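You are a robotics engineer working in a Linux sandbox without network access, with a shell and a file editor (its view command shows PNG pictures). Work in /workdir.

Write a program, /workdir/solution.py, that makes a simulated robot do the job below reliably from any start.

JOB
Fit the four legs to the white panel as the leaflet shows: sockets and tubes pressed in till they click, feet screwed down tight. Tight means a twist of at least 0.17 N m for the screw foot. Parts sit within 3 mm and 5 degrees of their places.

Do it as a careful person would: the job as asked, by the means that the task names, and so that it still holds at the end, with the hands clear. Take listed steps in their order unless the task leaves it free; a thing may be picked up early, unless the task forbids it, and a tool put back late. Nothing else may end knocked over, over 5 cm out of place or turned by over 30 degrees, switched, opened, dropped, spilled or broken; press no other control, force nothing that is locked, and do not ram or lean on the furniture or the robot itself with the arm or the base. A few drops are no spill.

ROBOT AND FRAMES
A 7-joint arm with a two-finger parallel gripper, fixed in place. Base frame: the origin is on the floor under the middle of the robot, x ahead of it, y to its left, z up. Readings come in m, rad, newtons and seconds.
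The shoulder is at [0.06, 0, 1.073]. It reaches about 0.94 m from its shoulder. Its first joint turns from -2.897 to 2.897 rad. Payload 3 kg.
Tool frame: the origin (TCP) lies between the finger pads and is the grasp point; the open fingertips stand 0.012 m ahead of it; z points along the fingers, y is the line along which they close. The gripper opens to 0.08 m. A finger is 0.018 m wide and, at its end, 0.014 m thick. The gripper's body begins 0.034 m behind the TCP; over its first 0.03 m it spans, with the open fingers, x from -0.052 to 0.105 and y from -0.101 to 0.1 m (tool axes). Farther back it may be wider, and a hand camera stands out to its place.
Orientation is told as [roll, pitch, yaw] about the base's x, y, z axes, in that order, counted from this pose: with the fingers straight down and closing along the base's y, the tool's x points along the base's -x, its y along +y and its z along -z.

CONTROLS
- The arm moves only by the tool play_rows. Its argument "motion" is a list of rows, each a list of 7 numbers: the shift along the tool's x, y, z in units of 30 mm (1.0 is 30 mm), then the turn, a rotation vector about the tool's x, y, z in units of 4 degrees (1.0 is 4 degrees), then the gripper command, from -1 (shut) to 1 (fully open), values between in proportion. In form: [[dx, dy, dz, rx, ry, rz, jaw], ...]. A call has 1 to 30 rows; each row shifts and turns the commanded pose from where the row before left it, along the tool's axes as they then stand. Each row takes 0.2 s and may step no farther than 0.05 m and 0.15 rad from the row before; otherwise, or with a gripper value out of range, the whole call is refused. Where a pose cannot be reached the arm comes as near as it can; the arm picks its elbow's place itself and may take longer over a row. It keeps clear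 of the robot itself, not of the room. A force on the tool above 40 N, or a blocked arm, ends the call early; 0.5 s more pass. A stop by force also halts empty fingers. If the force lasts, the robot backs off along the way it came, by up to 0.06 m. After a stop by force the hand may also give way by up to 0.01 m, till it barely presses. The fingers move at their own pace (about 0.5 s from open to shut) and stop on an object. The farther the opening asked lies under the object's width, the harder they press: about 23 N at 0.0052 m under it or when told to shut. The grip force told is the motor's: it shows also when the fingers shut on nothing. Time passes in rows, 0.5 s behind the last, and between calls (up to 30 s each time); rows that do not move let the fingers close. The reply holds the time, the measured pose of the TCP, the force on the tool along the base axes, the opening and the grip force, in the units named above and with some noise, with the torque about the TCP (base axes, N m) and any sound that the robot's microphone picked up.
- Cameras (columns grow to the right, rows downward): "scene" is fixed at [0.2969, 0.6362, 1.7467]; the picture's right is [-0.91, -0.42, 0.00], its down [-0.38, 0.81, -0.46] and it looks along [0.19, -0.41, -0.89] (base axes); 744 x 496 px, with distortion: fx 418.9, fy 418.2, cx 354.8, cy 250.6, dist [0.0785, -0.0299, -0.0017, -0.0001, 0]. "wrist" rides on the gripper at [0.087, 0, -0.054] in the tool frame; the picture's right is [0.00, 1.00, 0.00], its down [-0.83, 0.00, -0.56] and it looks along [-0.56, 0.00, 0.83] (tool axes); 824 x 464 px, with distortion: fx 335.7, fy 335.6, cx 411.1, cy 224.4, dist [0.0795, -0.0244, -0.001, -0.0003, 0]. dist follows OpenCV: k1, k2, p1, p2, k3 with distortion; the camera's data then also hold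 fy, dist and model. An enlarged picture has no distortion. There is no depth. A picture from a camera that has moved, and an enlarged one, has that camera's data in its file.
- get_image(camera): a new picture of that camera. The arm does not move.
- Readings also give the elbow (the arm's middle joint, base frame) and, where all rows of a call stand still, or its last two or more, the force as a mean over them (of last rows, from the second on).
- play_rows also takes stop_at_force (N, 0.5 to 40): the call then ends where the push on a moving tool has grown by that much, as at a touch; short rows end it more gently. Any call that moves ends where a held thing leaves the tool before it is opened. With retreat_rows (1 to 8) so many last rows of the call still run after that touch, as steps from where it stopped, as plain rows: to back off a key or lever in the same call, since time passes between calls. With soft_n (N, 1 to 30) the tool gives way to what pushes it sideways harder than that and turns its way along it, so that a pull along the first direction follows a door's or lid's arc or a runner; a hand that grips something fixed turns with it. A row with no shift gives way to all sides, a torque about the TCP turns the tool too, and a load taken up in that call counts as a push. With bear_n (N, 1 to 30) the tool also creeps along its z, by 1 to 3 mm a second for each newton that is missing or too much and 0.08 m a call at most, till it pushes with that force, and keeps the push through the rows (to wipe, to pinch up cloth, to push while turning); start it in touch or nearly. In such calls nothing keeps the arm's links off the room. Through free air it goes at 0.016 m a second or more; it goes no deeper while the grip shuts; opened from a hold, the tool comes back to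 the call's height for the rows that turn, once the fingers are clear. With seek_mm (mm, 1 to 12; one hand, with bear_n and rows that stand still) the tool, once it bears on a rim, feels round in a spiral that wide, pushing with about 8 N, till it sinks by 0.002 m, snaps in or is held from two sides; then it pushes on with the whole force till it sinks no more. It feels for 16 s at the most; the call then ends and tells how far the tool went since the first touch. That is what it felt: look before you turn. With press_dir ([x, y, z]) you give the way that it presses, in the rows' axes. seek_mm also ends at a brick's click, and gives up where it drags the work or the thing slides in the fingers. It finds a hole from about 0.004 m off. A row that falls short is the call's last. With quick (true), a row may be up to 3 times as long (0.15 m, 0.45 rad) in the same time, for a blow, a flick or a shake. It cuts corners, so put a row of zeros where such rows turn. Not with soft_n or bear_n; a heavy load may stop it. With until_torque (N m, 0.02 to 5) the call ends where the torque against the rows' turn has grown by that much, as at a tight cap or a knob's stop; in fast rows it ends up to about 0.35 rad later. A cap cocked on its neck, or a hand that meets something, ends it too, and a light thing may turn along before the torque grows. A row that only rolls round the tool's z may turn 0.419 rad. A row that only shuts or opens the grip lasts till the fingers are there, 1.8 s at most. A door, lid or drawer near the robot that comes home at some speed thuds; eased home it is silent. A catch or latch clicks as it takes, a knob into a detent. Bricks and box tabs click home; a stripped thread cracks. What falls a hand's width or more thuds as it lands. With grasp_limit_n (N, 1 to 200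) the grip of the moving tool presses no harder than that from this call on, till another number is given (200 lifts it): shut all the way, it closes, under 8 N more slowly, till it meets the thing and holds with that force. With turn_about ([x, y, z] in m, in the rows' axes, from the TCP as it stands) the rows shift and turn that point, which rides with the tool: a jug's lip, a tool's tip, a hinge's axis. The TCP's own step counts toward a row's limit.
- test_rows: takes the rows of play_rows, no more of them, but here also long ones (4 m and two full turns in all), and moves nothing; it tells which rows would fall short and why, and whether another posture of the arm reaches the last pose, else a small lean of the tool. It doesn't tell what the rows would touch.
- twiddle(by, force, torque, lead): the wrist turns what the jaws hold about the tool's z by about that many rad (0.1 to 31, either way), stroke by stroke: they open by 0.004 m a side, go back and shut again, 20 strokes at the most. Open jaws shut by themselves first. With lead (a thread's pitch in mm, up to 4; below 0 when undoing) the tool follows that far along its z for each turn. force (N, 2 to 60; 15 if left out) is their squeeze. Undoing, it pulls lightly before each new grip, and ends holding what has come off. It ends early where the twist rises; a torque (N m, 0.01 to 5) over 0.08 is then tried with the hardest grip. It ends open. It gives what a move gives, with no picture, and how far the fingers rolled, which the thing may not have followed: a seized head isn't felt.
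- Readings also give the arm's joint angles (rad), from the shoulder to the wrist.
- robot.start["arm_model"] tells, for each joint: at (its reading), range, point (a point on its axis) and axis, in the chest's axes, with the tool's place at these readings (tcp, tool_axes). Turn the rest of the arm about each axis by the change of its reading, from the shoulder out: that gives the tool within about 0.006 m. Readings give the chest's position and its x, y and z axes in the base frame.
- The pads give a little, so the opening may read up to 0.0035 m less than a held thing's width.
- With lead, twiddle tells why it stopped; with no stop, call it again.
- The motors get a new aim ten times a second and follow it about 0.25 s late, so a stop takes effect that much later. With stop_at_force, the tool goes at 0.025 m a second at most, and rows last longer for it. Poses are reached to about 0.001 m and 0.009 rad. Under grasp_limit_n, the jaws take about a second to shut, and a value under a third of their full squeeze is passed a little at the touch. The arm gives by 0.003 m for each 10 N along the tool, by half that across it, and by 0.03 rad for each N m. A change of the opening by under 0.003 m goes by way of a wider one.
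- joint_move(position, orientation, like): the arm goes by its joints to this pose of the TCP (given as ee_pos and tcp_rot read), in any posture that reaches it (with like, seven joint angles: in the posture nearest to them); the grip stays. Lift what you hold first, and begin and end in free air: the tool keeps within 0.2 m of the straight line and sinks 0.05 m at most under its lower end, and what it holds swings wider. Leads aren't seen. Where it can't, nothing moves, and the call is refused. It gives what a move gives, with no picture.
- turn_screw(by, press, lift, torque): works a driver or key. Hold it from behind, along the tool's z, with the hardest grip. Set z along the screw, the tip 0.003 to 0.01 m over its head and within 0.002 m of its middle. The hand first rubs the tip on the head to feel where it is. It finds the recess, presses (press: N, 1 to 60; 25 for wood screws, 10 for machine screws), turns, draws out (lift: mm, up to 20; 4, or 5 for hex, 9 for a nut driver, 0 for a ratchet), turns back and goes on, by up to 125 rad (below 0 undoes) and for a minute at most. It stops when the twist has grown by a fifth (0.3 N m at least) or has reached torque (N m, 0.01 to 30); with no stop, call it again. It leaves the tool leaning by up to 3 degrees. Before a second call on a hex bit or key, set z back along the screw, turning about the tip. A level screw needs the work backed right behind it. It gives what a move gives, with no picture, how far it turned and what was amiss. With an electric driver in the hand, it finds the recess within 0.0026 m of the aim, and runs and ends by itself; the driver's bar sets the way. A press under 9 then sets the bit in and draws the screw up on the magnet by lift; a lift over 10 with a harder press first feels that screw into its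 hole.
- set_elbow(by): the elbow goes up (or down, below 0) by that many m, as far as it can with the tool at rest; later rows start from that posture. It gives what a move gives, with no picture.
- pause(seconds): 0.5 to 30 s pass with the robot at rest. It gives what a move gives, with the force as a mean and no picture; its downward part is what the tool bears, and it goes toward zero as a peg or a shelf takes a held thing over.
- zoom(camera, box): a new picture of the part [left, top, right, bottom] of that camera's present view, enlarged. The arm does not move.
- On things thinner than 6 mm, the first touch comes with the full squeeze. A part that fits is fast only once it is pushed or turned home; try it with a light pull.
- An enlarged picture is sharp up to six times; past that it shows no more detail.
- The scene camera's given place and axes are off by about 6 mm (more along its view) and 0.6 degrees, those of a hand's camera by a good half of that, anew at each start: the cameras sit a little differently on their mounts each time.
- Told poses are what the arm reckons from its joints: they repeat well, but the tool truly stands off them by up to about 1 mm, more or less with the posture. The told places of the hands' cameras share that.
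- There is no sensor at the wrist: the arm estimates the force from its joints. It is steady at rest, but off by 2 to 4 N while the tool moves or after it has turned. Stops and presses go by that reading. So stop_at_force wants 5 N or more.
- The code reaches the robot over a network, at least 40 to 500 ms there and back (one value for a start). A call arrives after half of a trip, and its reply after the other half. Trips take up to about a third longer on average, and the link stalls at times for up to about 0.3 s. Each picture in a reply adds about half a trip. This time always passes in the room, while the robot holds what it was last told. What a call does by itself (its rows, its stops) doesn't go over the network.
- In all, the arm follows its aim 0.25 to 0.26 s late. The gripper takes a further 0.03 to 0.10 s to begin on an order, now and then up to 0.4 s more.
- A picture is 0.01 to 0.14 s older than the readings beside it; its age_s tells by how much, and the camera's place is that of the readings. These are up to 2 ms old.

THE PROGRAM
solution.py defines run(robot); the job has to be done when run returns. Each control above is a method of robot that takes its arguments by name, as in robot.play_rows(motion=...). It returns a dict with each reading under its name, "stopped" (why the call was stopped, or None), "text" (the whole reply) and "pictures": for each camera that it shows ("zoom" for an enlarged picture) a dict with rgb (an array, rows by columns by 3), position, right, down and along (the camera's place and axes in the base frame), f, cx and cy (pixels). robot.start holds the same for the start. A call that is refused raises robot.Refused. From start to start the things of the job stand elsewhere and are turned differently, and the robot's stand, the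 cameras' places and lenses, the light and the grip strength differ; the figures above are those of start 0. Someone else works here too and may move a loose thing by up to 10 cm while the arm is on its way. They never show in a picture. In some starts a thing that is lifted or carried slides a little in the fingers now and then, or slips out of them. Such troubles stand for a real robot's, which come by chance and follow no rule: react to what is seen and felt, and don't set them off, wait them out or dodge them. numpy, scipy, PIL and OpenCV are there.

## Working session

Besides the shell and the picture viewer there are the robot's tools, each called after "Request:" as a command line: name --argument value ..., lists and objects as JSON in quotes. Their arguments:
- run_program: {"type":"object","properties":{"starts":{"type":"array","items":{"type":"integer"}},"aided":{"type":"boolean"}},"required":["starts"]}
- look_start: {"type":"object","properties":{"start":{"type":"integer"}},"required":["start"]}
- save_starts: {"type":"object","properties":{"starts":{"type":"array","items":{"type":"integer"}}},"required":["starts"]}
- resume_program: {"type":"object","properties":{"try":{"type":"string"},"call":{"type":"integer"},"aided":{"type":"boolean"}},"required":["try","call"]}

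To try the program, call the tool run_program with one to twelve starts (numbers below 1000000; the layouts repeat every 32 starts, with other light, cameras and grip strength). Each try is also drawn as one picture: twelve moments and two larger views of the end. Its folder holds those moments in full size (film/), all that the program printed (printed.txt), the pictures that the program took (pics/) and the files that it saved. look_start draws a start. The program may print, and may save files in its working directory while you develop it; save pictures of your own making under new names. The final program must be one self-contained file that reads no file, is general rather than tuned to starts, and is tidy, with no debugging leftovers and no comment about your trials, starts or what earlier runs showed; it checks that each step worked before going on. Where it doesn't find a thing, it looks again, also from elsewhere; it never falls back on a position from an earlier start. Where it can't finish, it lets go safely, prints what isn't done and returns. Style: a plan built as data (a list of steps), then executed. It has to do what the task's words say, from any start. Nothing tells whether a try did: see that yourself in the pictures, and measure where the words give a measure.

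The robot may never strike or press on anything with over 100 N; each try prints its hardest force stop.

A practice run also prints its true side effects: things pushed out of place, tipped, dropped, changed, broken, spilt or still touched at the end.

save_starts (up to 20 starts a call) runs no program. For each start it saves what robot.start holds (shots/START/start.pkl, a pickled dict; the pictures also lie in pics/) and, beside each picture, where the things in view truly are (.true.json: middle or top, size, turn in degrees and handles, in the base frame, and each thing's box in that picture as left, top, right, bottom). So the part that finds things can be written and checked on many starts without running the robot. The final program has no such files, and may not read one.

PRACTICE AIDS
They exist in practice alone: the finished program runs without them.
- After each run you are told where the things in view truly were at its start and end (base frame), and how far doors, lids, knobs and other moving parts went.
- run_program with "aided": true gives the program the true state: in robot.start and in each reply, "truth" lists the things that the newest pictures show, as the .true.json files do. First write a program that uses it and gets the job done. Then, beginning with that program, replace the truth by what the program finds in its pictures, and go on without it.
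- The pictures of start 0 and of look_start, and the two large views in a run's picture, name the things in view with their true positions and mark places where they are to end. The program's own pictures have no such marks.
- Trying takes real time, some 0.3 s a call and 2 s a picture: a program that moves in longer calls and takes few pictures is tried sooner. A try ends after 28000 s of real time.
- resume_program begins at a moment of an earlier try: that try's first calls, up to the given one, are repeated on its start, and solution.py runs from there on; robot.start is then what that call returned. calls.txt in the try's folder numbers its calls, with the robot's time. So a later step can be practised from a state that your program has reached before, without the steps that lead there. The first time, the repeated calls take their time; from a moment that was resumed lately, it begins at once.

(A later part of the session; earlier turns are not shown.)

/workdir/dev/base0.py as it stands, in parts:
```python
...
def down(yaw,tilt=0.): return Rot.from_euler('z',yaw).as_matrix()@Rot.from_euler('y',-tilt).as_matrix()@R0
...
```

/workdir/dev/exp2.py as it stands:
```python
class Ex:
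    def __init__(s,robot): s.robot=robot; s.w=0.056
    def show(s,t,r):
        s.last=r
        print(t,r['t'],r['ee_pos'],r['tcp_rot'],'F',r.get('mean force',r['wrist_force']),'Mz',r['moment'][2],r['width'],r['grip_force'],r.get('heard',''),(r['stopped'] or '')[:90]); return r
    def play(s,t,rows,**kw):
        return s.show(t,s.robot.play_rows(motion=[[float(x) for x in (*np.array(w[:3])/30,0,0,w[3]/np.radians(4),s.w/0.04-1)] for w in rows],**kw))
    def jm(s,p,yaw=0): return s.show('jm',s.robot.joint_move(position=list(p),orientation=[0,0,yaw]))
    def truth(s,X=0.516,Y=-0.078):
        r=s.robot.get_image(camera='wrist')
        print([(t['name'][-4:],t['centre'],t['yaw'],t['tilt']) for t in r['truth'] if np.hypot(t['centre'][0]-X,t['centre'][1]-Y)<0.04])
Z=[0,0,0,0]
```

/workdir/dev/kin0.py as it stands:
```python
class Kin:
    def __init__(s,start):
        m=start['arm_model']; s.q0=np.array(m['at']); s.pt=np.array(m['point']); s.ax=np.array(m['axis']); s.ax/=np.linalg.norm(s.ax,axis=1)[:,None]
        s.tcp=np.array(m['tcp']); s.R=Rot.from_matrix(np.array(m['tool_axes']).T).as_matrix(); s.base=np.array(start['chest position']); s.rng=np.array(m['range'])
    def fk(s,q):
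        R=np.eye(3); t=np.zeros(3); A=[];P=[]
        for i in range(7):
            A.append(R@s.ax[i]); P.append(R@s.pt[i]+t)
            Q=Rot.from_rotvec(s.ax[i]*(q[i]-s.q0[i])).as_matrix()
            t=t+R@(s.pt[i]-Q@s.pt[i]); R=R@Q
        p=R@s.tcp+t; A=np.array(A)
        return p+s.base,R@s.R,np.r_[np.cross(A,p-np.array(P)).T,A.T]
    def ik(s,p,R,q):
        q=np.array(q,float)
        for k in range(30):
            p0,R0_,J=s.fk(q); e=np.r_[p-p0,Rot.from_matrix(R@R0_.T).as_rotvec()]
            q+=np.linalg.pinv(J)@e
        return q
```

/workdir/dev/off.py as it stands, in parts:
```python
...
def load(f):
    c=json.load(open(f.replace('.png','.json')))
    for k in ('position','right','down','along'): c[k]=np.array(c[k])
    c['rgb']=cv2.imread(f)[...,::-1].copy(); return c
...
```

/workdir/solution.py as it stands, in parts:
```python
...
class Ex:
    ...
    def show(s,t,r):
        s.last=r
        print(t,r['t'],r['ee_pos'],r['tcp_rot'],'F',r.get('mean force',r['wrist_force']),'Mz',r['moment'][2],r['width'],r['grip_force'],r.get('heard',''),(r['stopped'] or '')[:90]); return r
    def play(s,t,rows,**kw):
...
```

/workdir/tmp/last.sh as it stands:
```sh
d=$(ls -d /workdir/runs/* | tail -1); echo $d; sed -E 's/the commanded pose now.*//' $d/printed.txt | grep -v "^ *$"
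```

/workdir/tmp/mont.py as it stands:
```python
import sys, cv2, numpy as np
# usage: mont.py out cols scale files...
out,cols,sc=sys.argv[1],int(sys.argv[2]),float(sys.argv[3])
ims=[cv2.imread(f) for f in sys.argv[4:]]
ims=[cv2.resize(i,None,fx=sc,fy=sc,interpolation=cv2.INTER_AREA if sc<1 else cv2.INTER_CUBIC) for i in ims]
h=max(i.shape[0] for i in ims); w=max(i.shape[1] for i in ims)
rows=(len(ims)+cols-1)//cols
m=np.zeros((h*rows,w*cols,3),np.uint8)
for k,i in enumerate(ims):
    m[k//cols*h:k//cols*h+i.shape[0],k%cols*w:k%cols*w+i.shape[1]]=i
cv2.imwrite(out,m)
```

View /workdir/tmp/a.png

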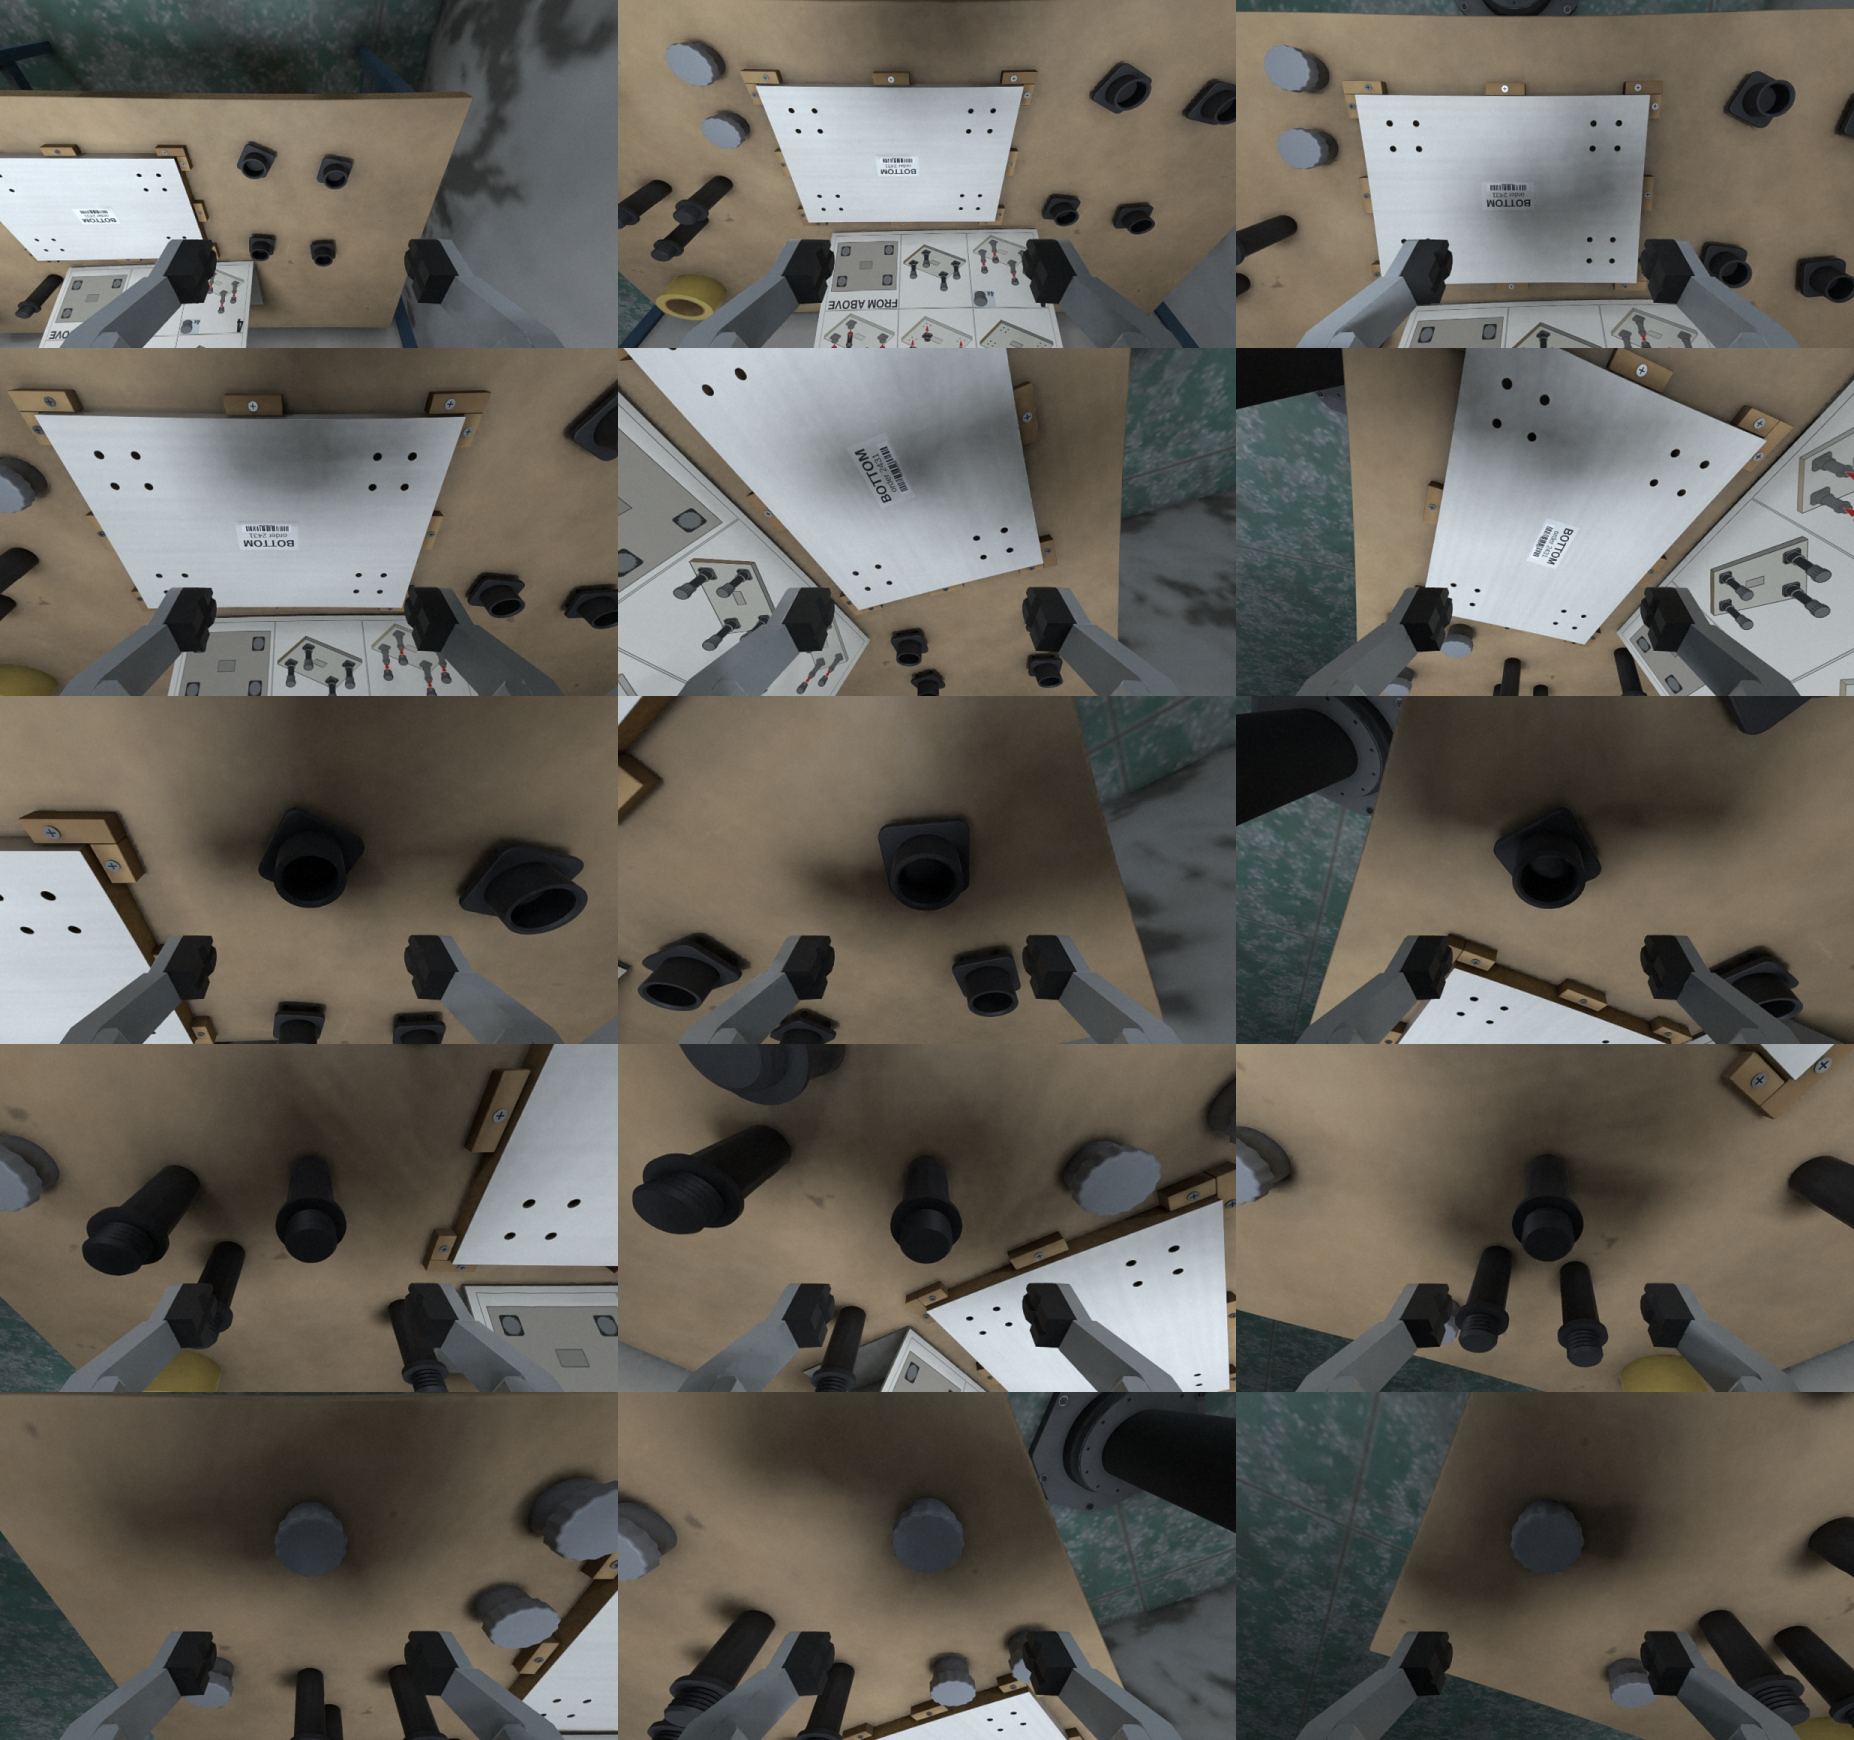

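```bash
cd /workdir; cat dev/base0.py dev/kin0.py dev/exp2.py > solution.py; cat >> solution.py <<'EOF'
def run(robot):
    e=Ex(robot); e.w=0.058
    print(list(robot.start))
    e.play('open',[Z]*2)
    k=Kin(robot.start)
    q=np.array(e.last['joint angles']); print(q)
    P=np.array([0.516,-0.078,0.863])
    def go(P,yaw,q,off):
        q=k.ik(P+off,down(yaw),q)
        r=robot.joint_move(position=list(P),orientation=[0,0,yaw],like=[float(x) for x in q]); e.show('jm',r)
        print('   err',np.round((np.array(r['ee_pos'])-P)*1000,2),'dq',np.round(np.array(r['joint angles'])-q,3))
        return q,np.array(r['ee_pos'])-P
    off=np.zeros(3)
    for i in range(3):
        q,er=go(P,0,q,off); off-=er
    for d in ([0.0002,0,0],[0.0004,0,0],[0.0004,0.0002,0],[0,0,0]):
        q,er=go(P+d,0,q,off)
    y0=0
    for yaw in (1.,2.,-1,-3,0):
        q[6]+=yaw-y0; y0=yaw
        q,er=go(P,yaw,q,off)
    print(' '*3000)
EOF
```

```text
(no output)
```

Request:
resume_program --try "024_start1" --call 202 --aided true

```text
start 1: the program ran to its end; ended at 303 s after 13 calls; force stops 0; side effects: none; picture: runs/025_start1/film.png
truly, at the start (base frame, m): leg socket middle [0.498, 0.498, 0.758], turned -14.0 degrees; leg tube middle [0.65, -0.367, 0.784], turned 4.0 degrees; screw foot middle [0.633, -0.475, 0.756], turned 21.0 degrees; leg socket middle [0.716, 0.484, 0.758], turned 97.0 degrees; leg tube middle [0.728, -0.341, 0.784], turned -26.0 degrees; screw foot middle [0.531, -0.194, 0.756], turned 174.0 degrees; leg socket middle [0.697, 0.349, 0.758], turned 83.0 degrees; leg tube middle [0.815, -0.154, 0.784], turned -96.0 degrees; screw foot middle [0.454, -0.366, 0.756], turned -66.0 degrees; leg socket middle [0.475, 0.362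, 0.758], turned 152.0 degrees; leg tube middle [0.641, -0.26, 0.784], turned -145.0 degrees; screw foot middle [0.44, -0.189, 0.756], turned -14.0 degrees
truly, at the end (base frame, m): leg socket middle [0.498, 0.498, 0.758], turned -14.0 degrees; leg tube middle [0.65, -0.367, 0.784], turned 4.0 degrees; screw foot middle [0.633, -0.475, 0.756], turned 21.0 degrees; leg tube middle [0.728, -0.341, 0.784], turned -26.0 degrees; screw foot middle [0.531, -0.194, 0.756], turned 174.0 degrees; leg tube middle [0.815, -0.154, 0.784], turned -96.0 degrees; screw foot middle [0.515, -0.078, 0.852], turned -67.0 degrees; leg socket middle [0.515, -0.078, 0.767], turned -180.0 degrees; leg tube middle [0.515, -0.078, 0.808], turned -145.0 degrees; screw foot middle [0.44, -0.189, 0.756], turned -14.0 degrees; bottom panel middle [0.596, 0.05, 0.749], turned -90.0 degrees; leaflet middle [0.861, 0.115, 0.873], turned -88.0 degrees
```

```bash
cd /workdir; bash tmp/last.sh
```

```text
/workdir/runs/025_start1
['stopped', 'text', 't', 'ee_pos', 'tcp_rot', 'wrist_force', 'moment', 'width', 'grip_force', 'joint angles', 'elbow', "joints allow a turn about the tool's z of", 'chest position', 'chest axes', 'stops so far', 'truth', 'pictures', 'arm_model']
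open 278.4 [0.5167, -0.0779, 0.8634] [0.0, 0.0, -0.161] F [0.16, 0.55, 0.28] Mz 0.02 0.0583 0.1  
[-1.107  0.236  0.887  2.512 -0.38   0.511  0.264]
jm 279.6 [0.5158, -0.078, 0.8634] [0.0, 0.0, 0.0] F [-0.5, 1.2, 1.2] Mz 0.03 0.0583 0.1  
   err [-0.2  0.   0.4] dq [ 0.006 -0.002 -0.006  0.001  0.006  0.    -0.005]
jm 280.5 [0.516, -0.078, 0.8633] [0.0, 0.0, 0.0] F [-0.8, 1.1, 0.3] Mz 0.06 0.0583 0.0  
   err [0.  0.  0.3] dq [ 0.004 -0.004 -0.003  0.001  0.009  0.001 -0.005]
jm 281.5 [0.516, -0.0779, 0.8633] [0.0, 0.0, 0.0] F [-1.0, 1.1, 0.5] Mz 0.06 0.0583 0.0  
   err [0.  0.1 0.3] dq [ 0.003 -0.005 -0.002  0.001  0.01   0.001 -0.006]
jm 282.4 [0.516, -0.0779, 0.8633] [0.0, 0.0, 0.0] F [-1.0, 1.0, 0.4] Mz 0.04 0.0583 0.1  
   err [-0.2  0.1  0.3] dq [ 0.001 -0.006 -0.     0.002  0.012  0.001 -0.008]
jm 283.4 [0.516, -0.0779, 0.8633] [0.0, 0.0, 0.0] F [-1.1, 0.9, 0.2] Mz 0.03 0.0583 0.1  
   err [-0.4  0.1  0.3] dq [ 0.001 -0.007  0.     0.002  0.013  0.001 -0.008]
jm 284.3 [0.516, -0.0779, 0.8633] [0.0, 0.0, 0.0] F [-1.0, 1.0, 0.1] Mz 0.05 0.0583 0.0  
   err [-0.4 -0.1  0.3] dq [ 0.    -0.007 -0.     0.002  0.013  0.001 -0.009]
jm 285.2 [0.516, -0.0779, 0.8633] [0.0, 0.0, 0.0] F [-1.0, 0.6, 0.1] Mz 0.04 0.0583 0.1  
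   err [0.  0.1 0.3] dq [ 0.002 -0.006 -0.001  0.001  0.012  0.001 -0.007]
jm 287.2 [0.5154, -0.0785, 0.8636] [0.001, 0.0, 0.998] F [0.5, -0.4, 1.0] Mz -0.02 0.0583 0.0  
   err [-0.6 -0.5  0.6] dq [-0.03   0.022  0.028 -0.003 -0.028  0.019  0.018]
jm 289.2 [0.5159, -0.0779, 0.8624] [0.003, 0.0, 2.004] F [1.5, -0.3, 1.8] Mz -0.02 0.0583 0.0  
   err [-0.1  0.1 -0.6] dq [ 0.002 -0.005  0.    -0.001  0.007  0.001 -0.007]
jm 293.3 [0.5156, -0.0783, 0.863] [0.0, 0.004, -1.0] F [0.3, 3.1, -1.4] Mz -0.04 0.0583 0.0 pop 
   err [-0.4 -0.3  0. ] dq [-0.224 -1.805  0.347 -0.009  2.387  0.105  4.709]
jm 298.9 [0.5158, -0.0781, 0.8633] [0.002, 0.003, -2.999] F [0.9, -2.3, 3.0] Mz 0.16 0.0583 0.0  
   err [-0.2 -0.1  0.3] dq [ 1.364 -1.042 -1.341  0.124  1.33  -0.754  5.46 ]
jm 303.1 [0.5157, -0.0783, 0.8625] [0.004, -0.003, 0.001] F [-0.3, 0.4, 0.4] Mz -0.09 0.0583 0.0  
   err [-0.3 -0.3 -0.5] dq [-0.162 -2.182  0.242  0.009  2.639 -0.123  4.606]
```

```bash
cd /workdir; python tmp/mont.py tmp/a.png 3 0.7 runs/006_start1/pics/*zoom.png; python - <<'EOF'
import json,glob,pickle,numpy as np
for n in range(32):
    s=pickle.load(open(f'shots/{n}/start.pkl','rb'))
    T={}
    for f in glob.glob(f'shots/{n}/pics/*.true.json'):
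        for t in json.load(open(f))['things']: T[(t['name'],tuple(t['centre']))]=t
    az=[np.degrees(np.arctan2(t['centre'][1],t['centre'][0]-.06)) for t in T.values() if t['name'] in('leg socket','leg tube','screw foot')]
    print(n,s['ee_pos'],s['chest position'][2],len(az),round(min(az)),round(max(az)),[(t['name'],t['centre'][:2],t['yaw']) for t in T.values() if t['name'] not in('leg socket','leg tube','screw foot')])
EOF
grep -h "commanded pose now" runs/*/printed.txt | cut -c1-500 | tail -3; ls runs/005_start1/pics | head
```

```text
0 [0.1882, 0.4653, 0.9942] 1.0732 12 -44 55 []
1 [0.3273, 0.4545, 1.0616] 1.0729 12 -43 49 []
2 [0.2471, 0.4682, 1.0131] 1.0728 12 -32 54 []
3 [0.4825, -0.0525, 1.055] 1.0732 12 -44 45 [('bottom panel', [0.646, 0.0], -90.0)]
4 [0.4092, 0.3703, 1.0032] 1.0729 12 -47 40 [('bottom panel', [0.596, 0.05], -90.0)]
5 [0.34, 0.4445, 1.0475] 1.0731 12 -40 45 []
6 [0.4625, -0.087, 1.0144] 1.0729 12 -83 7 [('bottom panel', [0.421, -0.28], -135.0)]
7 [0.3423, 0.443, 1.0481] 1.0731 12 -37 52 []
8 [0.4392, 0.2198, 1.0079] 1.0731 12 -50 40 [('bottom panel', [0.596, 0.0], -90.0)]
9 [0.1872, 0.4721, 1.0338] 1.073 12 -40 42 []
10 [0.1458, 0.533, 1.0175] 1.073 12 -34 54 []
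11 [0.3996, 0.0935, 1.0686] 1.0728 12 -41 48 [('bottom panel', [0.596, 0.05], -90.0)]
12 [0.5198, 0.1764, 0.9938] 1.0728 12 -39 51 [('bottom panel', [0.546, 0.1], -90.0), ('leaflet', [0.855, 0.183], -79.0)]
13 [0.3601, 0.3258, 1.0258] 1.073 12 -35 46 []
14 [0.2081, 0.441, 0.9995] 1.073 12 -45 48 []
15 [0.1401, 0.363, 0.9877] 1.0729 12 -51 49 []
16 [0.3765, 0.3663, 1.0581] 1.0731 12 -46 41 []
17 [0.1606, 0.3855, 1.073] 1.0731 12 -47 52 []
18 [0.3959, 0.0888, 1.0682] 1.0731 12 -52 36 [('bottom panel', [0.546, 0.0], -90.0)]
19 [0.2044, 0.3818, 1.0188] 1.0729 12 -40 57 [('bottom panel', [0.496, 0.2], -90.0)]
20 [0.2677, 0.4241, 1.0479] 1.0729 12 -21 54 []
21 [0.3852, 0.4063, 1.0182] 1.0729 12 -36 56 [('bottom panel', [0.546, 0.2], -90.0)]
22 [0.4354, 0.3522, 0.9795] 1.073 12 -50 50 [('bottom panel', [0.546, 0.0], -90.0)]
23 [0.4162, 0.249, 1.0159] 1.0731 12 -39 54 [('bottom panel', [0.596, 0.15], -90.0)]
24 [0.4359, 0.1003, 1.0353] 1.0728 12 -49 45 [('bottom panel', [0.596, 0.0], -90.0)]
25 [0.4362, 0.2116, 1.0034] 1.073 12 -36 56 [('bottom panel', [0.596, 0.1], -90.0)]
26 [0.4998, 0.2289, 1.0392] 1.073 12 -41 55 [('bottom panel', [0.596, 0.1], -90.0)]
27 [0.4355, 0.2122, 0.9997] 1.073 12 -47 48 [('bottom panel', [0.596, 0.0], -90.0)]
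28 [0.3987, 0.3929, 1.0092] 1.073 12 -31 52 [('bottom panel', [0.596, 0.15], -90.0)]
29 [0.1741, 0.4083, 1.0315] 1.0731 12 -40 43 []
30 [0.5164, -0.0033, 0.9908] 1.0729 12 -36 47 [('bottom panel', [0.596, 0.15], -90.0)]
31 [0.3899, -0.0536, 1.058] 1.0729 12 -44 55 [('bottom panel', [0.546, 0.1], -90.0)]
play ->0.7700 t: 17.3 | p: [0.5156 -0.0774 0.7763] | r: [0.004 0.0 -0.005] | F: [-0.1 -0.3 0.1] | moment: [0.13 0.02 0.06] | width: 0.0407 | g: 21.1 | heard: snap | stopped in row 9: the force on the tool changed by as much as was asked; the commanded pose now lies on the row's line as far along as the tool got
play ->0.8400 t: 42.0 | p: [0.517 -0.0779 0.8491] | r: [0.002 0.001 -0.003] | F: [-0.6 -0.5 2.0] | moment: [-0.18 0.13 -0.07] | width: 0.0266 | g: 21.1 | heard: snap pop | stops so far: 1 the hardest at 40 N | stopped in row 17: the force on the tool changed by as much as was asked; the commanded pose now lies on the row's line as far along as the tool got
play ->0.8500 t: 69.1 | p: [0.5167 -0.0786 0.8725] | r: [0.005 0.006 0.004] | F: [-1.1 0.6 2.4] | moment: [0.0 -0.05 -0.02] | width: 0.0477 | g: 20.5 | stops so far: 1 the hardest at 40 N | stopped in row 9: the force on the tool changed by as much as was asked; the commanded pose now lies on the row's line as far along as the tool got
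000_scene.json
000_scene.png
000_wrist.json
000_wrist.png
002_wrist.json
002_wrist.png
004_wrist.json
004_wrist.png
007_wrist.json
007_wrist.png
```

View /workdir/tmp/a.png

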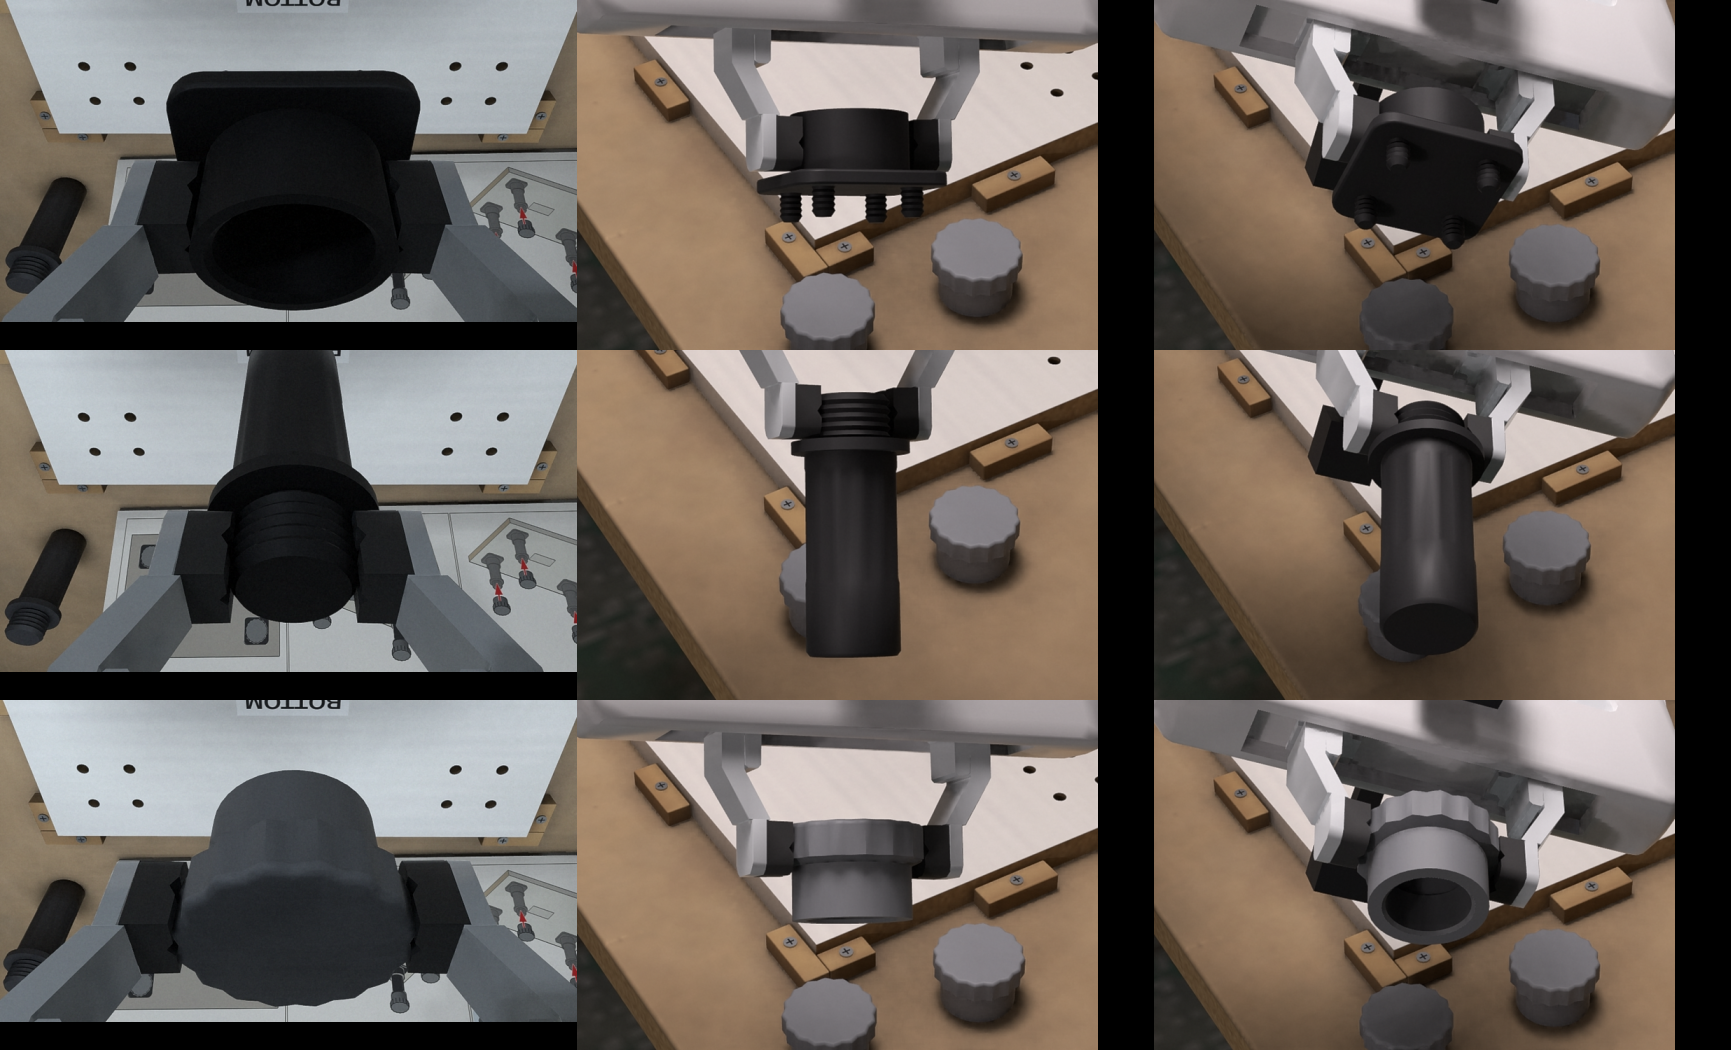

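```bash
cd /workdir; mkdir -p src; cat > src/a_base.py <<'EOF'
"""Fit four legs (socket, tube, screw foot) to the cabinet's bottom panel."""
import itertools
from dataclasses import dataclass, field, replace

import cv2
import numpy as np
from scipy.ndimage import map_coordinates
from scipy.optimize import least_squares
from scipy.spatial.transform import Rotation

# ------------------------------------------------------------------ geometry

UP = np.array([0.0, 0.0, 1.0])
FINGERS_DOWN = np.diag([-1.0, 1.0, -1.0])
SHOULDER = np.array([0.06, 0.0, 1.073])
TABLE_Z = 0.74
PANEL_Z = TABLE_Z + 0.018
PANEL_HALF = np.array([0.13, 0.18])
SQUARE = np.array([[1, 1], [1, -1], [-1, -1], [-1, 1]])
LEG_PLACES = SQUARE * [0.080, 0.128]
PEGS = SQUARE * 0.016


class Failure(Exception):
    """A step did not work."""


def turn(rotvec):
    return Rotation.from_rotvec(rotvec).as_matrix()


def heading(angle):
    return np.array([np.cos(angle), np.sin(angle), 0.0])


def wrap(angle, period=2 * np.pi):
    return (angle + period / 2) % period - period / 2


def at_height(xy, z):
    xy = np.asarray(xy, float)[..., :2]
    return np.concatenate([xy, np.full(xy.shape[:-1] + (1,), z)], axis=-1)


def apart(a, b):
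    """Level distance."""
    return np.linalg.norm(np.asarray(a)[..., :2] - np.asarray(b)[..., :2], axis=-1)


def bearing(p):
    return np.arctan2(p[1] - SHOULDER[1], p[0] - SHOULDER[0])


@dataclass
class Pose:
    """A tool pose: the yaw is not wrapped, the lean is a level vector (rad) the fingers point toward."""
    p: np.ndarray
    yaw: float
    lean: np.ndarray = field(default_factory=lambda: np.zeros(3))

    @property
    def axes(self):
        return turn(np.cross(self.lean, UP)) @ turn(self.yaw * UP) @ FINGERS_DOWN

    def shifted(self, by):
        return replace(self, p=self.p + by)

    def at(self, z):
        return replace(self, p=at_height(self.p, z))

    def toward(self, other, share):
        return Pose(self.p + share * (other.p - self.p), self.yaw + share * (other.yaw - self.yaw),
                    self.lean + share * (other.lean - self.lean))


def pose_from(p, axes, yaw_near):
    level = at_height(axes[:, 2], 0)
    lean = level / max(np.linalg.norm(level), 1e-9) * np.arctan2(np.linalg.norm(level), -axes[2, 2])
    spin = turn(np.cross(lean, UP)).T @ axes @ FINGERS_DOWN
    return Pose(np.array(p, float), yaw_near + wrap(np.arctan2(spin[1, 0], spin[0, 0]) - yaw_near), lean)


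def stretch(pose):
    """How far the wrist must be from the shoulder; the straight arm gives 0.719 m."""
    along = pose.axes[:, 2]
    d = pose.p - 0.207 * along - SHOULDER
    return np.hypot(np.linalg.norm(np.cross(d, along)) - 0.088, d @ along)


# ------------------------------------------------------------------ pictures

class View:
    """A picture with its camera; mount corrects the told place and axes (shift, rotation vector)."""

    def __init__(self, picture, mount=np.zeros(6)):
        self.picture = picture
        self.rgb = np.asarray(picture["rgb"], np.float32)
        self.size = np.array(self.rgb.shape[1::-1])
        self.focal = np.array([picture["f"], picture.get("fy") or picture["f"]])
        self.centre = np.array([picture["cx"], picture["cy"]])
        self.dist = np.zeros(5) if picture.get("dist") is None else np.array(picture["dist"], float)
        self.set_mount(mount)

    def set_mount(self, mount):
        told = np.stack([self.picture[k] for k in ("right", "down", "along")], axis=1)
        self.eye = self.picture["position"] + told @ mount[:3]
        self.axes = told @ turn(mount[3:])

    def depth(self, points):
        return (points - self.eye) @ self.axes[:, 2]

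    def project(self, points):
        local = (points - self.eye) @ self.axes
        z = np.maximum(local[..., 2], 1e-3)
        x, y = local[..., 0] / z, local[..., 1] / z
        k1, k2, p1, p2, k3 = self.dist
        r2 = np.minimum(x * x + y * y, 2.5)
        gain = 1 + r2 * (k1 + r2 * (k2 + r2 * k3))
        return self.centre + self.focal * np.stack([x * gain + 2 * p1 * x * y + p2 * (r2 + 2 * x * x),
                                                    y * gain + p1 * (r2 + 2 * y * y) + 2 * p2 * x * y], axis=-1)

    def on_plane(self, pixels, z):
        flat = (np.asarray(pixels, float).reshape(-1, 1, 2) - self.centre) / self.focal
        flat = cv2.undistortPointsIter(flat, np.eye(3), self.dist, None, None, (3, 30, 1e-9))
        rays = at_height(flat[:, 0], 1) @ self.axes.T
        return self.eye + rays * ((z - self.eye[2]) / np.minimum(rays[:, 2], -1e-3))[:, None]

    def shows(self, pixels, margin=0):
        return np.all((pixels >= margin) & (pixels <= self.size - 1 - margin), axis=-1)


def dark_spots(view):
    """Pixel centres of the dark round spots on a bright ground that are as large as a peg hole."""
    grey = view.rgb.mean(axis=2)
    span = int(0.018 * view.focal[0] / (view.eye[2] - PANEL_Z)) | 1
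    ground = cv2.morphologyEx(cv2.GaussianBlur(grey, (0, 0), 1), cv2.MORPH_CLOSE, np.ones((span, span), np.uint8))
    dark = 1 - grey / np.maximum(ground, 1)
    _, _, stats, middles = cv2.connectedComponentsWithStats(((dark > 0.42) & (ground > 45)).astype(np.uint8))
    spots = []
    for (x, y, w, h, area), middle in zip(stats[1:], middles[1:]):
        if area < 5 or not view.shows(np.array([[x, y], [x + w, y + h]]), 3).all():
            continue
        a, b, c = view.on_plane(middle + np.array([[0, 0], [1, 0], [0, 1]]), PANEL_Z)
        if 0.4 < area * abs(np.cross(b - a, c - a)[2]) / (np.pi * 0.004 ** 2) < 1.8 and area > 0.45 * w * h:
            weight = np.clip(dark[y - 2:y + h + 2, x - 2:x + w + 2] - 0.15, 0, 0.45)
            rows, columns = np.mgrid[y - 2:y + h + 2, x - 2:x + w + 2]
            spots.append(np.array([(weight * columns).sum(), (weight * rows).sum()]) / weight.sum())
    return np.array(spots).reshape(-1, 2)


def panel_points(panel, local):
    """Points given in the plane of the panel (x, y, z, yaw), in the base frame."""
    return at_height(local, 0) @ turn(panel[3] * UP).T + panel[:3]


ALL_HOLES = (LEG_PLACES[:, None] + PEGS).reshape(-1, 2)


def find_panel(views):
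    """The panel (x, y, z, yaw) from the pattern of its holes, or None."""
    model = ALL_HOLES @ [1, 1j]
    pairs = np.array([(a, b) for a, b in itertools.permutations(model, 2) if abs(a - b) > 0.28 and a.imag > 0])
    best, most = None, 9
    for view in views:
        spots = dark_spots(view)
        if len(spots) <= most:
            continue
        seen = view.on_plane(spots, PANEL_Z)[:, :2] @ [1, 1j]
        for a, b in itertools.permutations(seen, 2):
            factors = (b - a) / (pairs[:, 1] - pairs[:, 0])
            for k in np.flatnonzero(abs(abs(factors) - 1) < 0.04):
                middle = a - factors[k] * pairs[k, 0]
                hits = (abs((middle + factors[k] * model)[:, None] - seen).min(axis=1) < 0.004).sum()
                if hits > most:
                    best, most = np.array([middle.real, middle.imag, PANEL_Z, np.angle(factors[k])]), hits
    if best is not None:
        best[3] = bearing(best) + wrap(best[3] - bearing(best), np.pi)
    return best


def calibrate(views, panel):
    """Fit the hand camera's mount and the panel's pose to the holes in several views."""
    spots = [dark_spots(view) for view in views]
    x = np.r_[np.zeros(6), panel]

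    def misses(x, matches):
        holes = panel_points(x[6:], ALL_HOLES)
        for view in views:
            view.set_mount(x[:6])
        return np.concatenate([(view.project(holes[k]) - pixels).ravel() for view, k, pixels in matches])

    for reach in (0.013, 0.003):
        matches = []
        for view, pixels in zip(views, spots):
            if len(pixels):
                view.set_mount(x[:6])
                gaps = apart(panel_points(x[6:], ALL_HOLES)[:, None], view.on_plane(pixels, x[8]))
                k = np.flatnonzero(gaps.min(axis=1) < reach)
                matches.append((view, k, pixels[gaps.argmin(axis=1)[k]]))
        if sum(len(k) >= 4 for _, k, _ in matches) < 4:
            raise Failure("too few of the panel's holes were seen")
        x = least_squares(misses, x, args=(matches,), loss="soft_l1", f_scale=0.3, x_scale=0.001).x
    return x[:6], x[6:], np.median(abs(misses(x, matches)))


# ------------------------------------------------------------------ the arm

class Arm:
    """Moves the robot and keeps track of the pose that it was last told."""

    def __init__(self, robot):
        self.robot = robot
        self.reply = robot.start
        self.aim = self.measured()
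        self.opening = 0.08
        self.mount = np.zeros(6)
        self.sounds = []

    def measured(self):
        p = self.reply["ee_pos"]
        axes = Rotation.from_euler("xyz", self.reply["tcp_rot"]).as_matrix() @ FINGERS_DOWN
        return pose_from(p, axes, bearing(p) - self.reply["joint angles"][6])

    @property
    def p(self):
        return np.array(self.reply["ee_pos"])

    @property
    def width(self):
        return self.reply["width"]

    @property
    def force(self):
        return np.array(self.reply.get("mean force", self.reply["wrist_force"]))

    def note(self, reply):
        self.reply = reply
        heard = reply.get("heard") or []
        self.sounds += heard.replace(",", " ").split() if isinstance(heard, str) else list(heard)
        return reply["stopped"]

    def rows_through(self, poses):
        rows = []
        for a, b in zip([self.aim] + poses, poses):
            spin = Rotation.from_matrix(a.axes.T @ b.axes).as_rotvec()
            row = np.r_[a.axes.T @ (b.p - a.p) / 0.03, spin / np.radians(4), self.opening / 0.04 - 1]
            rows.append([float(value) for value in row])
        return rows

    def follow(self, poses, **options):
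        """Go through the poses, one a row; returns why it stopped early, or None."""
        for first in range(0, len(poses), 30):
            batch = poses[first:first + 30]
            stopped = self.note(self.robot.play_rows(motion=self.rows_through(batch), **options))
            self.aim = self.measured() if stopped else batch[-1]
            if stopped:
                return stopped
        return None

    def move(self, *goals, step=0.045, spin=0.14, **options):
        """Go in straight lines from goal to goal."""
        poses = []
        for a, b in zip((self.aim,) + goals, goals):
            angle = abs(b.yaw - a.yaw) + np.linalg.norm(b.lean - a.lean)
            count = int(np.ceil(max(np.linalg.norm(b.p - a.p) / step, angle / spin) - 1e-6))
            poses += [a.toward(b, (k + 1) / count) for k in range(count)]
        return self.follow(poses, **options)

    def settle(self, goal):
        """Go by the joints to a pose nearby, in free air: this ends any drift of the told pose."""
        angles = Rotation.from_matrix(goal.axes @ FINGERS_DOWN).as_euler("xyz")
        self.note(self.robot.joint_move(position=goal.p.tolist(), orientation=angles.tolist(),
                                        like=list(self.reply["joint angles"])))
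        self.aim = goal

    def grip(self, opening, squeeze=200, rows=2):
        self.opening = opening
        return self.follow([self.aim] * rows, grasp_limit_n=squeeze)

    def look(self):
        return View(self.robot.get_image(camera="wrist")["pictures"]["wrist"], self.mount)
EOF
cat > src/x_collect.py <<'EOF'

def run(robot):
    import pickle, time
    arm = Arm(robot)
    truth = {}
    def look():
        r = robot.get_image(camera="wrist")
        for t in r['truth']: truth[(t['name'], tuple(t['centre']))] = t
        v = View(r['pictures']['wrist'], arm.mount)
        log.append(({k: v for k, v in arm.reply.items() if k not in ('pictures', 'truth')}, arm.aim.p, arm.aim.yaw, arm.aim.lean))
        print(np.round((arm.p - arm.aim.p) * 1000, 1), arm.reply['joint angles'], arm.reply['stopped'])
        return v
    log = []
    for t in robot.start['truth']: truth[(t['name'], tuple(t['centre']))] = t
    views = []
    arm.move(arm.aim.at(1.15))
    for a in np.radians([50, 20, -10, -40, -70]):
        arm.move(Pose(at_height(SHOULDER + 0.5 * heading(a), 1.13), a, -0.3 * heading(a)))
        views.append(look())
    t = time.time(); panel = find_panel(views); print('panel', panel, time.time() - t)
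    close = []
    for x, y, z, spin, lean in [(-0.02, -0.04, 0.17, -1.3, 0.3), (0.0, 0.0, 0.15, 0.0, 0.0), (-0.02, 0.04, 0.17, 1.5, 0.3), (-0.06, 0, 0.2, 2.9, 0.3)]:
        yaw = bearing(panel) + spin
        arm.move(Pose(panel_points(panel, [x, y]) + z * UP, yaw, -lean * heading(yaw)))
        close.append(look())
    t = time.time(); print('cal close', calibrate(close, panel), time.time() - t)
    arm.mount, panel, miss = calibrate(views + close, panel); print('cal all', arm.mount, panel, miss)
    for name, z in (('leg socket', 0.769), ('leg tube', 0.825), ('screw foot', 0.767)):
        c = min((t['centre'] for t in truth.values() if t['name'] == name), key=lambda c: abs(apart(c, SHOULDER) - 0.5))
        goal = Pose(at_height(c, max(z + 0.07, 0.855)), bearing(c))
        arm.move(arm.aim.at(0.97), goal.at(0.97), goal)
        v = look()
        u = v.project(np.array(c)); h = 0.055 * v.focal[0] / v.depth(np.array(c)); w = h * 824 / 464
        robot.zoom(camera='wrist', box=[int(u[0] - w), int(u[1] - h), int(u[0] + w), int(u[1] + h)])
    pickle.dump((list(truth.values()), log), open('data.pkl', 'wb'))
    print(' ' * 3000)
EOF
cat src/a_base.py src/x_collect.py > solution.py
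cat > tmp/t1.py <<'EOF'
import sys,glob,time; sys.path[:0]=['dev','src']
from off import load
from a_base import *
np.set_printoptions(precision=4,suppress=True,linewidth=150)
V=[View(load(f)) for f in sorted(glob.glob('runs/005_start1/pics/*wrist.png'))][:6]
print([len(dark_spots(v)) for v in V])
t=time.time(); p=find_panel(V); print(p,time.time()-t); print(calibrate(V,p),time.time()-t)
EOF
python tmp/t1.py
```

```text
[33, 46, 44, 36, 19, 28]
[0.5925 0.0514 0.758  0.0025] 0.3309500217437744
(array([-0.0003,  0.0013, -0.0042, -0.0055, -0.0021,  0.    ]), array([0.5965, 0.0499, 0.7582, 0.0015]), np.float64(0.1005644534984782)) 0.47664856910705566
```

Request:
run_program --starts '[0,6]' --aided true

```text
start 0: the program ran to its end; ended at 39 s after 28 calls; force stops 0; side effects: none; picture: runs/026_start0/film.png
truly, at the start (base frame, m): leg socket middle [0.394, 0.357, 0.758], turned -14.0 degrees; leg tube middle [0.555, -0.484, 0.784], turned 91.0 degrees; screw foot middle [0.357, -0.147, 0.756], turned 36.0 degrees; leg socket middle [0.456, 0.568, 0.758], turned 165.0 degrees; leg tube middle [0.404, -0.232, 0.784], turned -44.0 degrees; screw foot middle [0.457, -0.374, 0.756], turned -13.0 degrees; leg socket middle [0.632, 0.318, 0.758], turned -81.0 degrees; leg tube middle [0.589, -0.265, 0.784], turned -87.0 degrees; screw foot middle [0.644, -0.431, 0.756], turned -23.0 degrees; leg socket middle [0.565, 0.43, 0.758], turned -77.0 degrees; leg tube middle [0.738, -0.271, 0.784], turned -23.0 degrees; screw foot middle [0.494, -0.235, 0.756], turned -125.0 degrees
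truly, at the end (base frame, m): leg socket middle [0.394, 0.357, 0.758], turned -14.0 degrees; leg tube middle [0.555, -0.484, 0.784], turned 91.0 degrees; screw foot middle [0.357, -0.147, 0.756], turned 36.0 degrees; leg socket middle [0.456, 0.568, 0.758], turned 165.0 degrees; leg tube middle [0.404, -0.232, 0.784], turned -44.0 degrees; screw foot middle [0.457, -0.374, 0.756], turned -13.0 degrees; leg socket middle [0.632, 0.318, 0.758], turned -81.0 degrees; leg tube middle [0.589, -0.265, 0.784], turned -87.0 degrees; screw foot middle [0.644, -0.431, 0.756], turned -23.0 degrees; leg socket middle [0.565, 0.43, 0.758], turned -77.0 degrees; leg tube middle [0.738, -0.271, 0.784], turned -23.0 degrees; screw foot middle [0.494, -0.235, 0.756], turned -125.0 degrees; bottom panel middle [0.546, 0.05, 0.749], turned -90.0 degrees

start 6: the program ran to its end; ended at 43 s after 28 calls; force stops 0; side effects: none; picture: runs/026_start6/film.png
truly, at the start (base frame, m): leg socket middle [0.561, 0.016, 0.758], turned 90.0 degrees; leg tube middle [0.121, -0.495, 0.784], turned 38.0 degrees; screw foot middle [0.192, -0.741, 0.756], turned -86.0 degrees; leg socket middle [0.732, 0.081, 0.758], turned -63.0 degrees; leg tube middle [0.319, -0.547, 0.784], turned 105.0 degrees; screw foot middle [0.142, -0.615, 0.756], turned 99.0 degrees; leg socket middle [0.733, -0.222, 0.758], turned 19.0 degrees; leg tube middle [0.276, -0.698, 0.784], turned -49.0 degrees; screw foot middle [0.225, -0.412, 0.756], turned 71.0 degrees; leg socket middle [0.679, -0.084, 0.758], turned -15.0 degrees; leg tube middle [0.279, -0.597, 0.784], turned 45.0 degrees; screw foot middle [0.129, -0.391, 0.756], turned -37.0 degrees; bottom panel middle [0.421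, -0.28, 0.749], turned -135.0 degrees
truly, at the end (base frame, m): leg socket middle [0.561, 0.016, 0.758], turned 90.0 degrees; leg tube middle [0.121, -0.495, 0.784], turned 38.0 degrees; screw foot middle [0.192, -0.741, 0.756], turned -86.0 degrees; leg socket middle [0.732, 0.081, 0.758], turned -63.0 degrees; leg tube middle [0.319, -0.547, 0.784], turned 105.0 degrees; screw foot middle [0.142, -0.615, 0.756], turned 99.0 degrees; leg socket middle [0.733, -0.222, 0.758], turned 19.0 degrees; leg tube middle [0.276, -0.698, 0.784], turned -49.0 degrees; screw foot middle [0.225, -0.412, 0.756], turned 71.0 degrees; leg socket middle [0.679, -0.084, 0.758], turned -15.0 degrees; leg tube middle [0.279, -0.597, 0.784], turned 45.0 degrees; screw foot middle [0.129, -0.391, 0.756], turned -37.0 degrees; bottom panel middle [0.421, -0.28, 0.749], turned -135.0 degrees
```

```bash
cd /workdir; for d in $(ls -d runs/* | tail -2); do echo $d; grep -v '^ *$' $d/printed.txt; ls $d; done;  python tmp/mont.py tmp/a.png 3 0.75 $(ls runs/026*/pics/*.png | tail -15)
```

```text
runs/026_start0
[-0.2  0.5  0.4] [1.077, 0.01, -0.204, 1.859, 0.003, 1.571, -0.003] None
[ 0.5 -0.8  0.3] [0.775, 0.012, -0.429, 1.857, 0.002, 1.573, -0.002] None
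[ 0.2 -0.6  0.4] [0.471, 0.012, -0.649, 1.861, 0.007, 1.571, -0.005] None
[-0.8 -0.2  0.9] [0.173, 0.016, -0.88, 1.857, 0.014, 1.576, -0.01] None
[-0.2  0.5  1.2] [-0.108, 0.014, -1.119, 1.862, 0.01, 1.569, -0.003] None
panel [0.54128023 0.05226957 0.758      0.00283769] 0.21503543853759766
[-0.5 -1.1  0.3] [0.401, 0.038, -0.454, 2.414, 0.38, 0.86, 0.871] None
[-0.3 -0.4  0.9] [0.449, 0.082, -0.337, 2.447, 0.045, 0.62, -0.033] None
[ 0.1 -0.5  0.7] [0.494, 0.037, -0.223, 2.424, -0.405, 0.796, -1.035] None
[-0.5 -0.1  0.1] [0.574, -0.302, -0.518, 2.782, -0.583, 0.379, -2.44] None
cal close (array([-0.0018611 ,  0.00124049,  0.00053438, -0.00426919, -0.0030462 ,
        0.00445904]), array([ 0.545562  ,  0.0499715 ,  0.75610595, -0.00306121]), np.float64(0.13786009134030408)) 0.1244351863861084
cal all [-0.00230201  0.00060126  0.00072522 -0.00631352 -0.00112996  0.00285043] [ 0.54556522  0.04996614  0.75587982 -0.00103951] 0.25485163935310595
[-1.  -0.4  0.1] [0.693, 0.218, 0.12, 2.44, -0.059, 0.487, 0.042] None
[-0.5 -1.1  1.3] [-0.086, -0.072, -0.522, 2.674, -0.068, 0.534, 0.045] None
[-0.1 -0.4  0.9] [-0.066, 0.25, -0.408, 2.416, 0.206, 0.508, -0.148] None
calls.txt
data.pkl
film
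film.png
pics
printed.txt
solution.py
runs/026_start6
[-0.4  0.2 -0.1] [0.393, 0.009, 0.483, 1.862, -0.005, 1.569, 0.002] None
[ 0.4 -0.6  0.1] [0.133, 0.012, 0.215, 1.857, 0.003, 1.574, -0.002] None
[ 0.6 -0.9  0. ] [-0.124, 0.01, -0.052, 1.861, 0.003, 1.567, -0.002] None
[-0.3  0.3  0.4] [-0.382, 0.01, -0.319, 1.861, 0.007, 1.573, -0.005] None
[-0.2 -0.2  0.8] [-0.641, 0.01, -0.586, 1.861, 0.01, 1.571, -0.009] None
panel [ 0.41871932 -0.2825846   0.758      -0.78671451] 0.21347880363464355
[-0.2 -1.1 -0.3] [-0.463, -0.037, -0.374, 2.503, 0.349, 0.836, 0.878] None
[-0.  -0.9  0.2] [-0.37, 0.012, -0.297, 2.539, 0.005, 0.59, -0.01] None
[ 0.3 -0.8  0.8] [-0.279, -0.035, -0.218, 2.512, -0.436, 0.78, -1.002] None
[ 0.3 -1.2  0.9] [-0.241, -0.391, -0.497, 2.855, -0.62, 0.398, -2.421] None
cal close (array([ 0.0037725 ,  0.00186587,  0.00023645,  0.00253674,  0.00156126,
       -0.00750924]), array([ 0.42183587, -0.2801976 ,  0.75655474, -0.77976345]), np.float64(0.08455136758968163)) 0.10231232643127441
cal all [ 3.51244303e-03  2.19855784e-03 -4.63646670e-05  3.27317775e-03
  1.06446869e-03 -1.73968526e-03] [ 0.4217612  -0.28024961  0.75679691 -0.7855276 ] 0.11157460416945497
[-0.1 -0.2  0.9] [-0.059, 0.244, 0.087, 2.398, -0.042, 0.497, 0.031] None
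[ 0.9 -0.5  0.2] [-0.883, 0.173, -0.553, 2.398, 0.164, 0.602, -0.117] None
[ 0.3 -0.4  0.5] [-0.714, 0.138, -0.452, 2.585, 0.143, 0.436, -0.103] None
calls.txt
data.pkl
film
film.png
pics
printed.txt
solution.py
```

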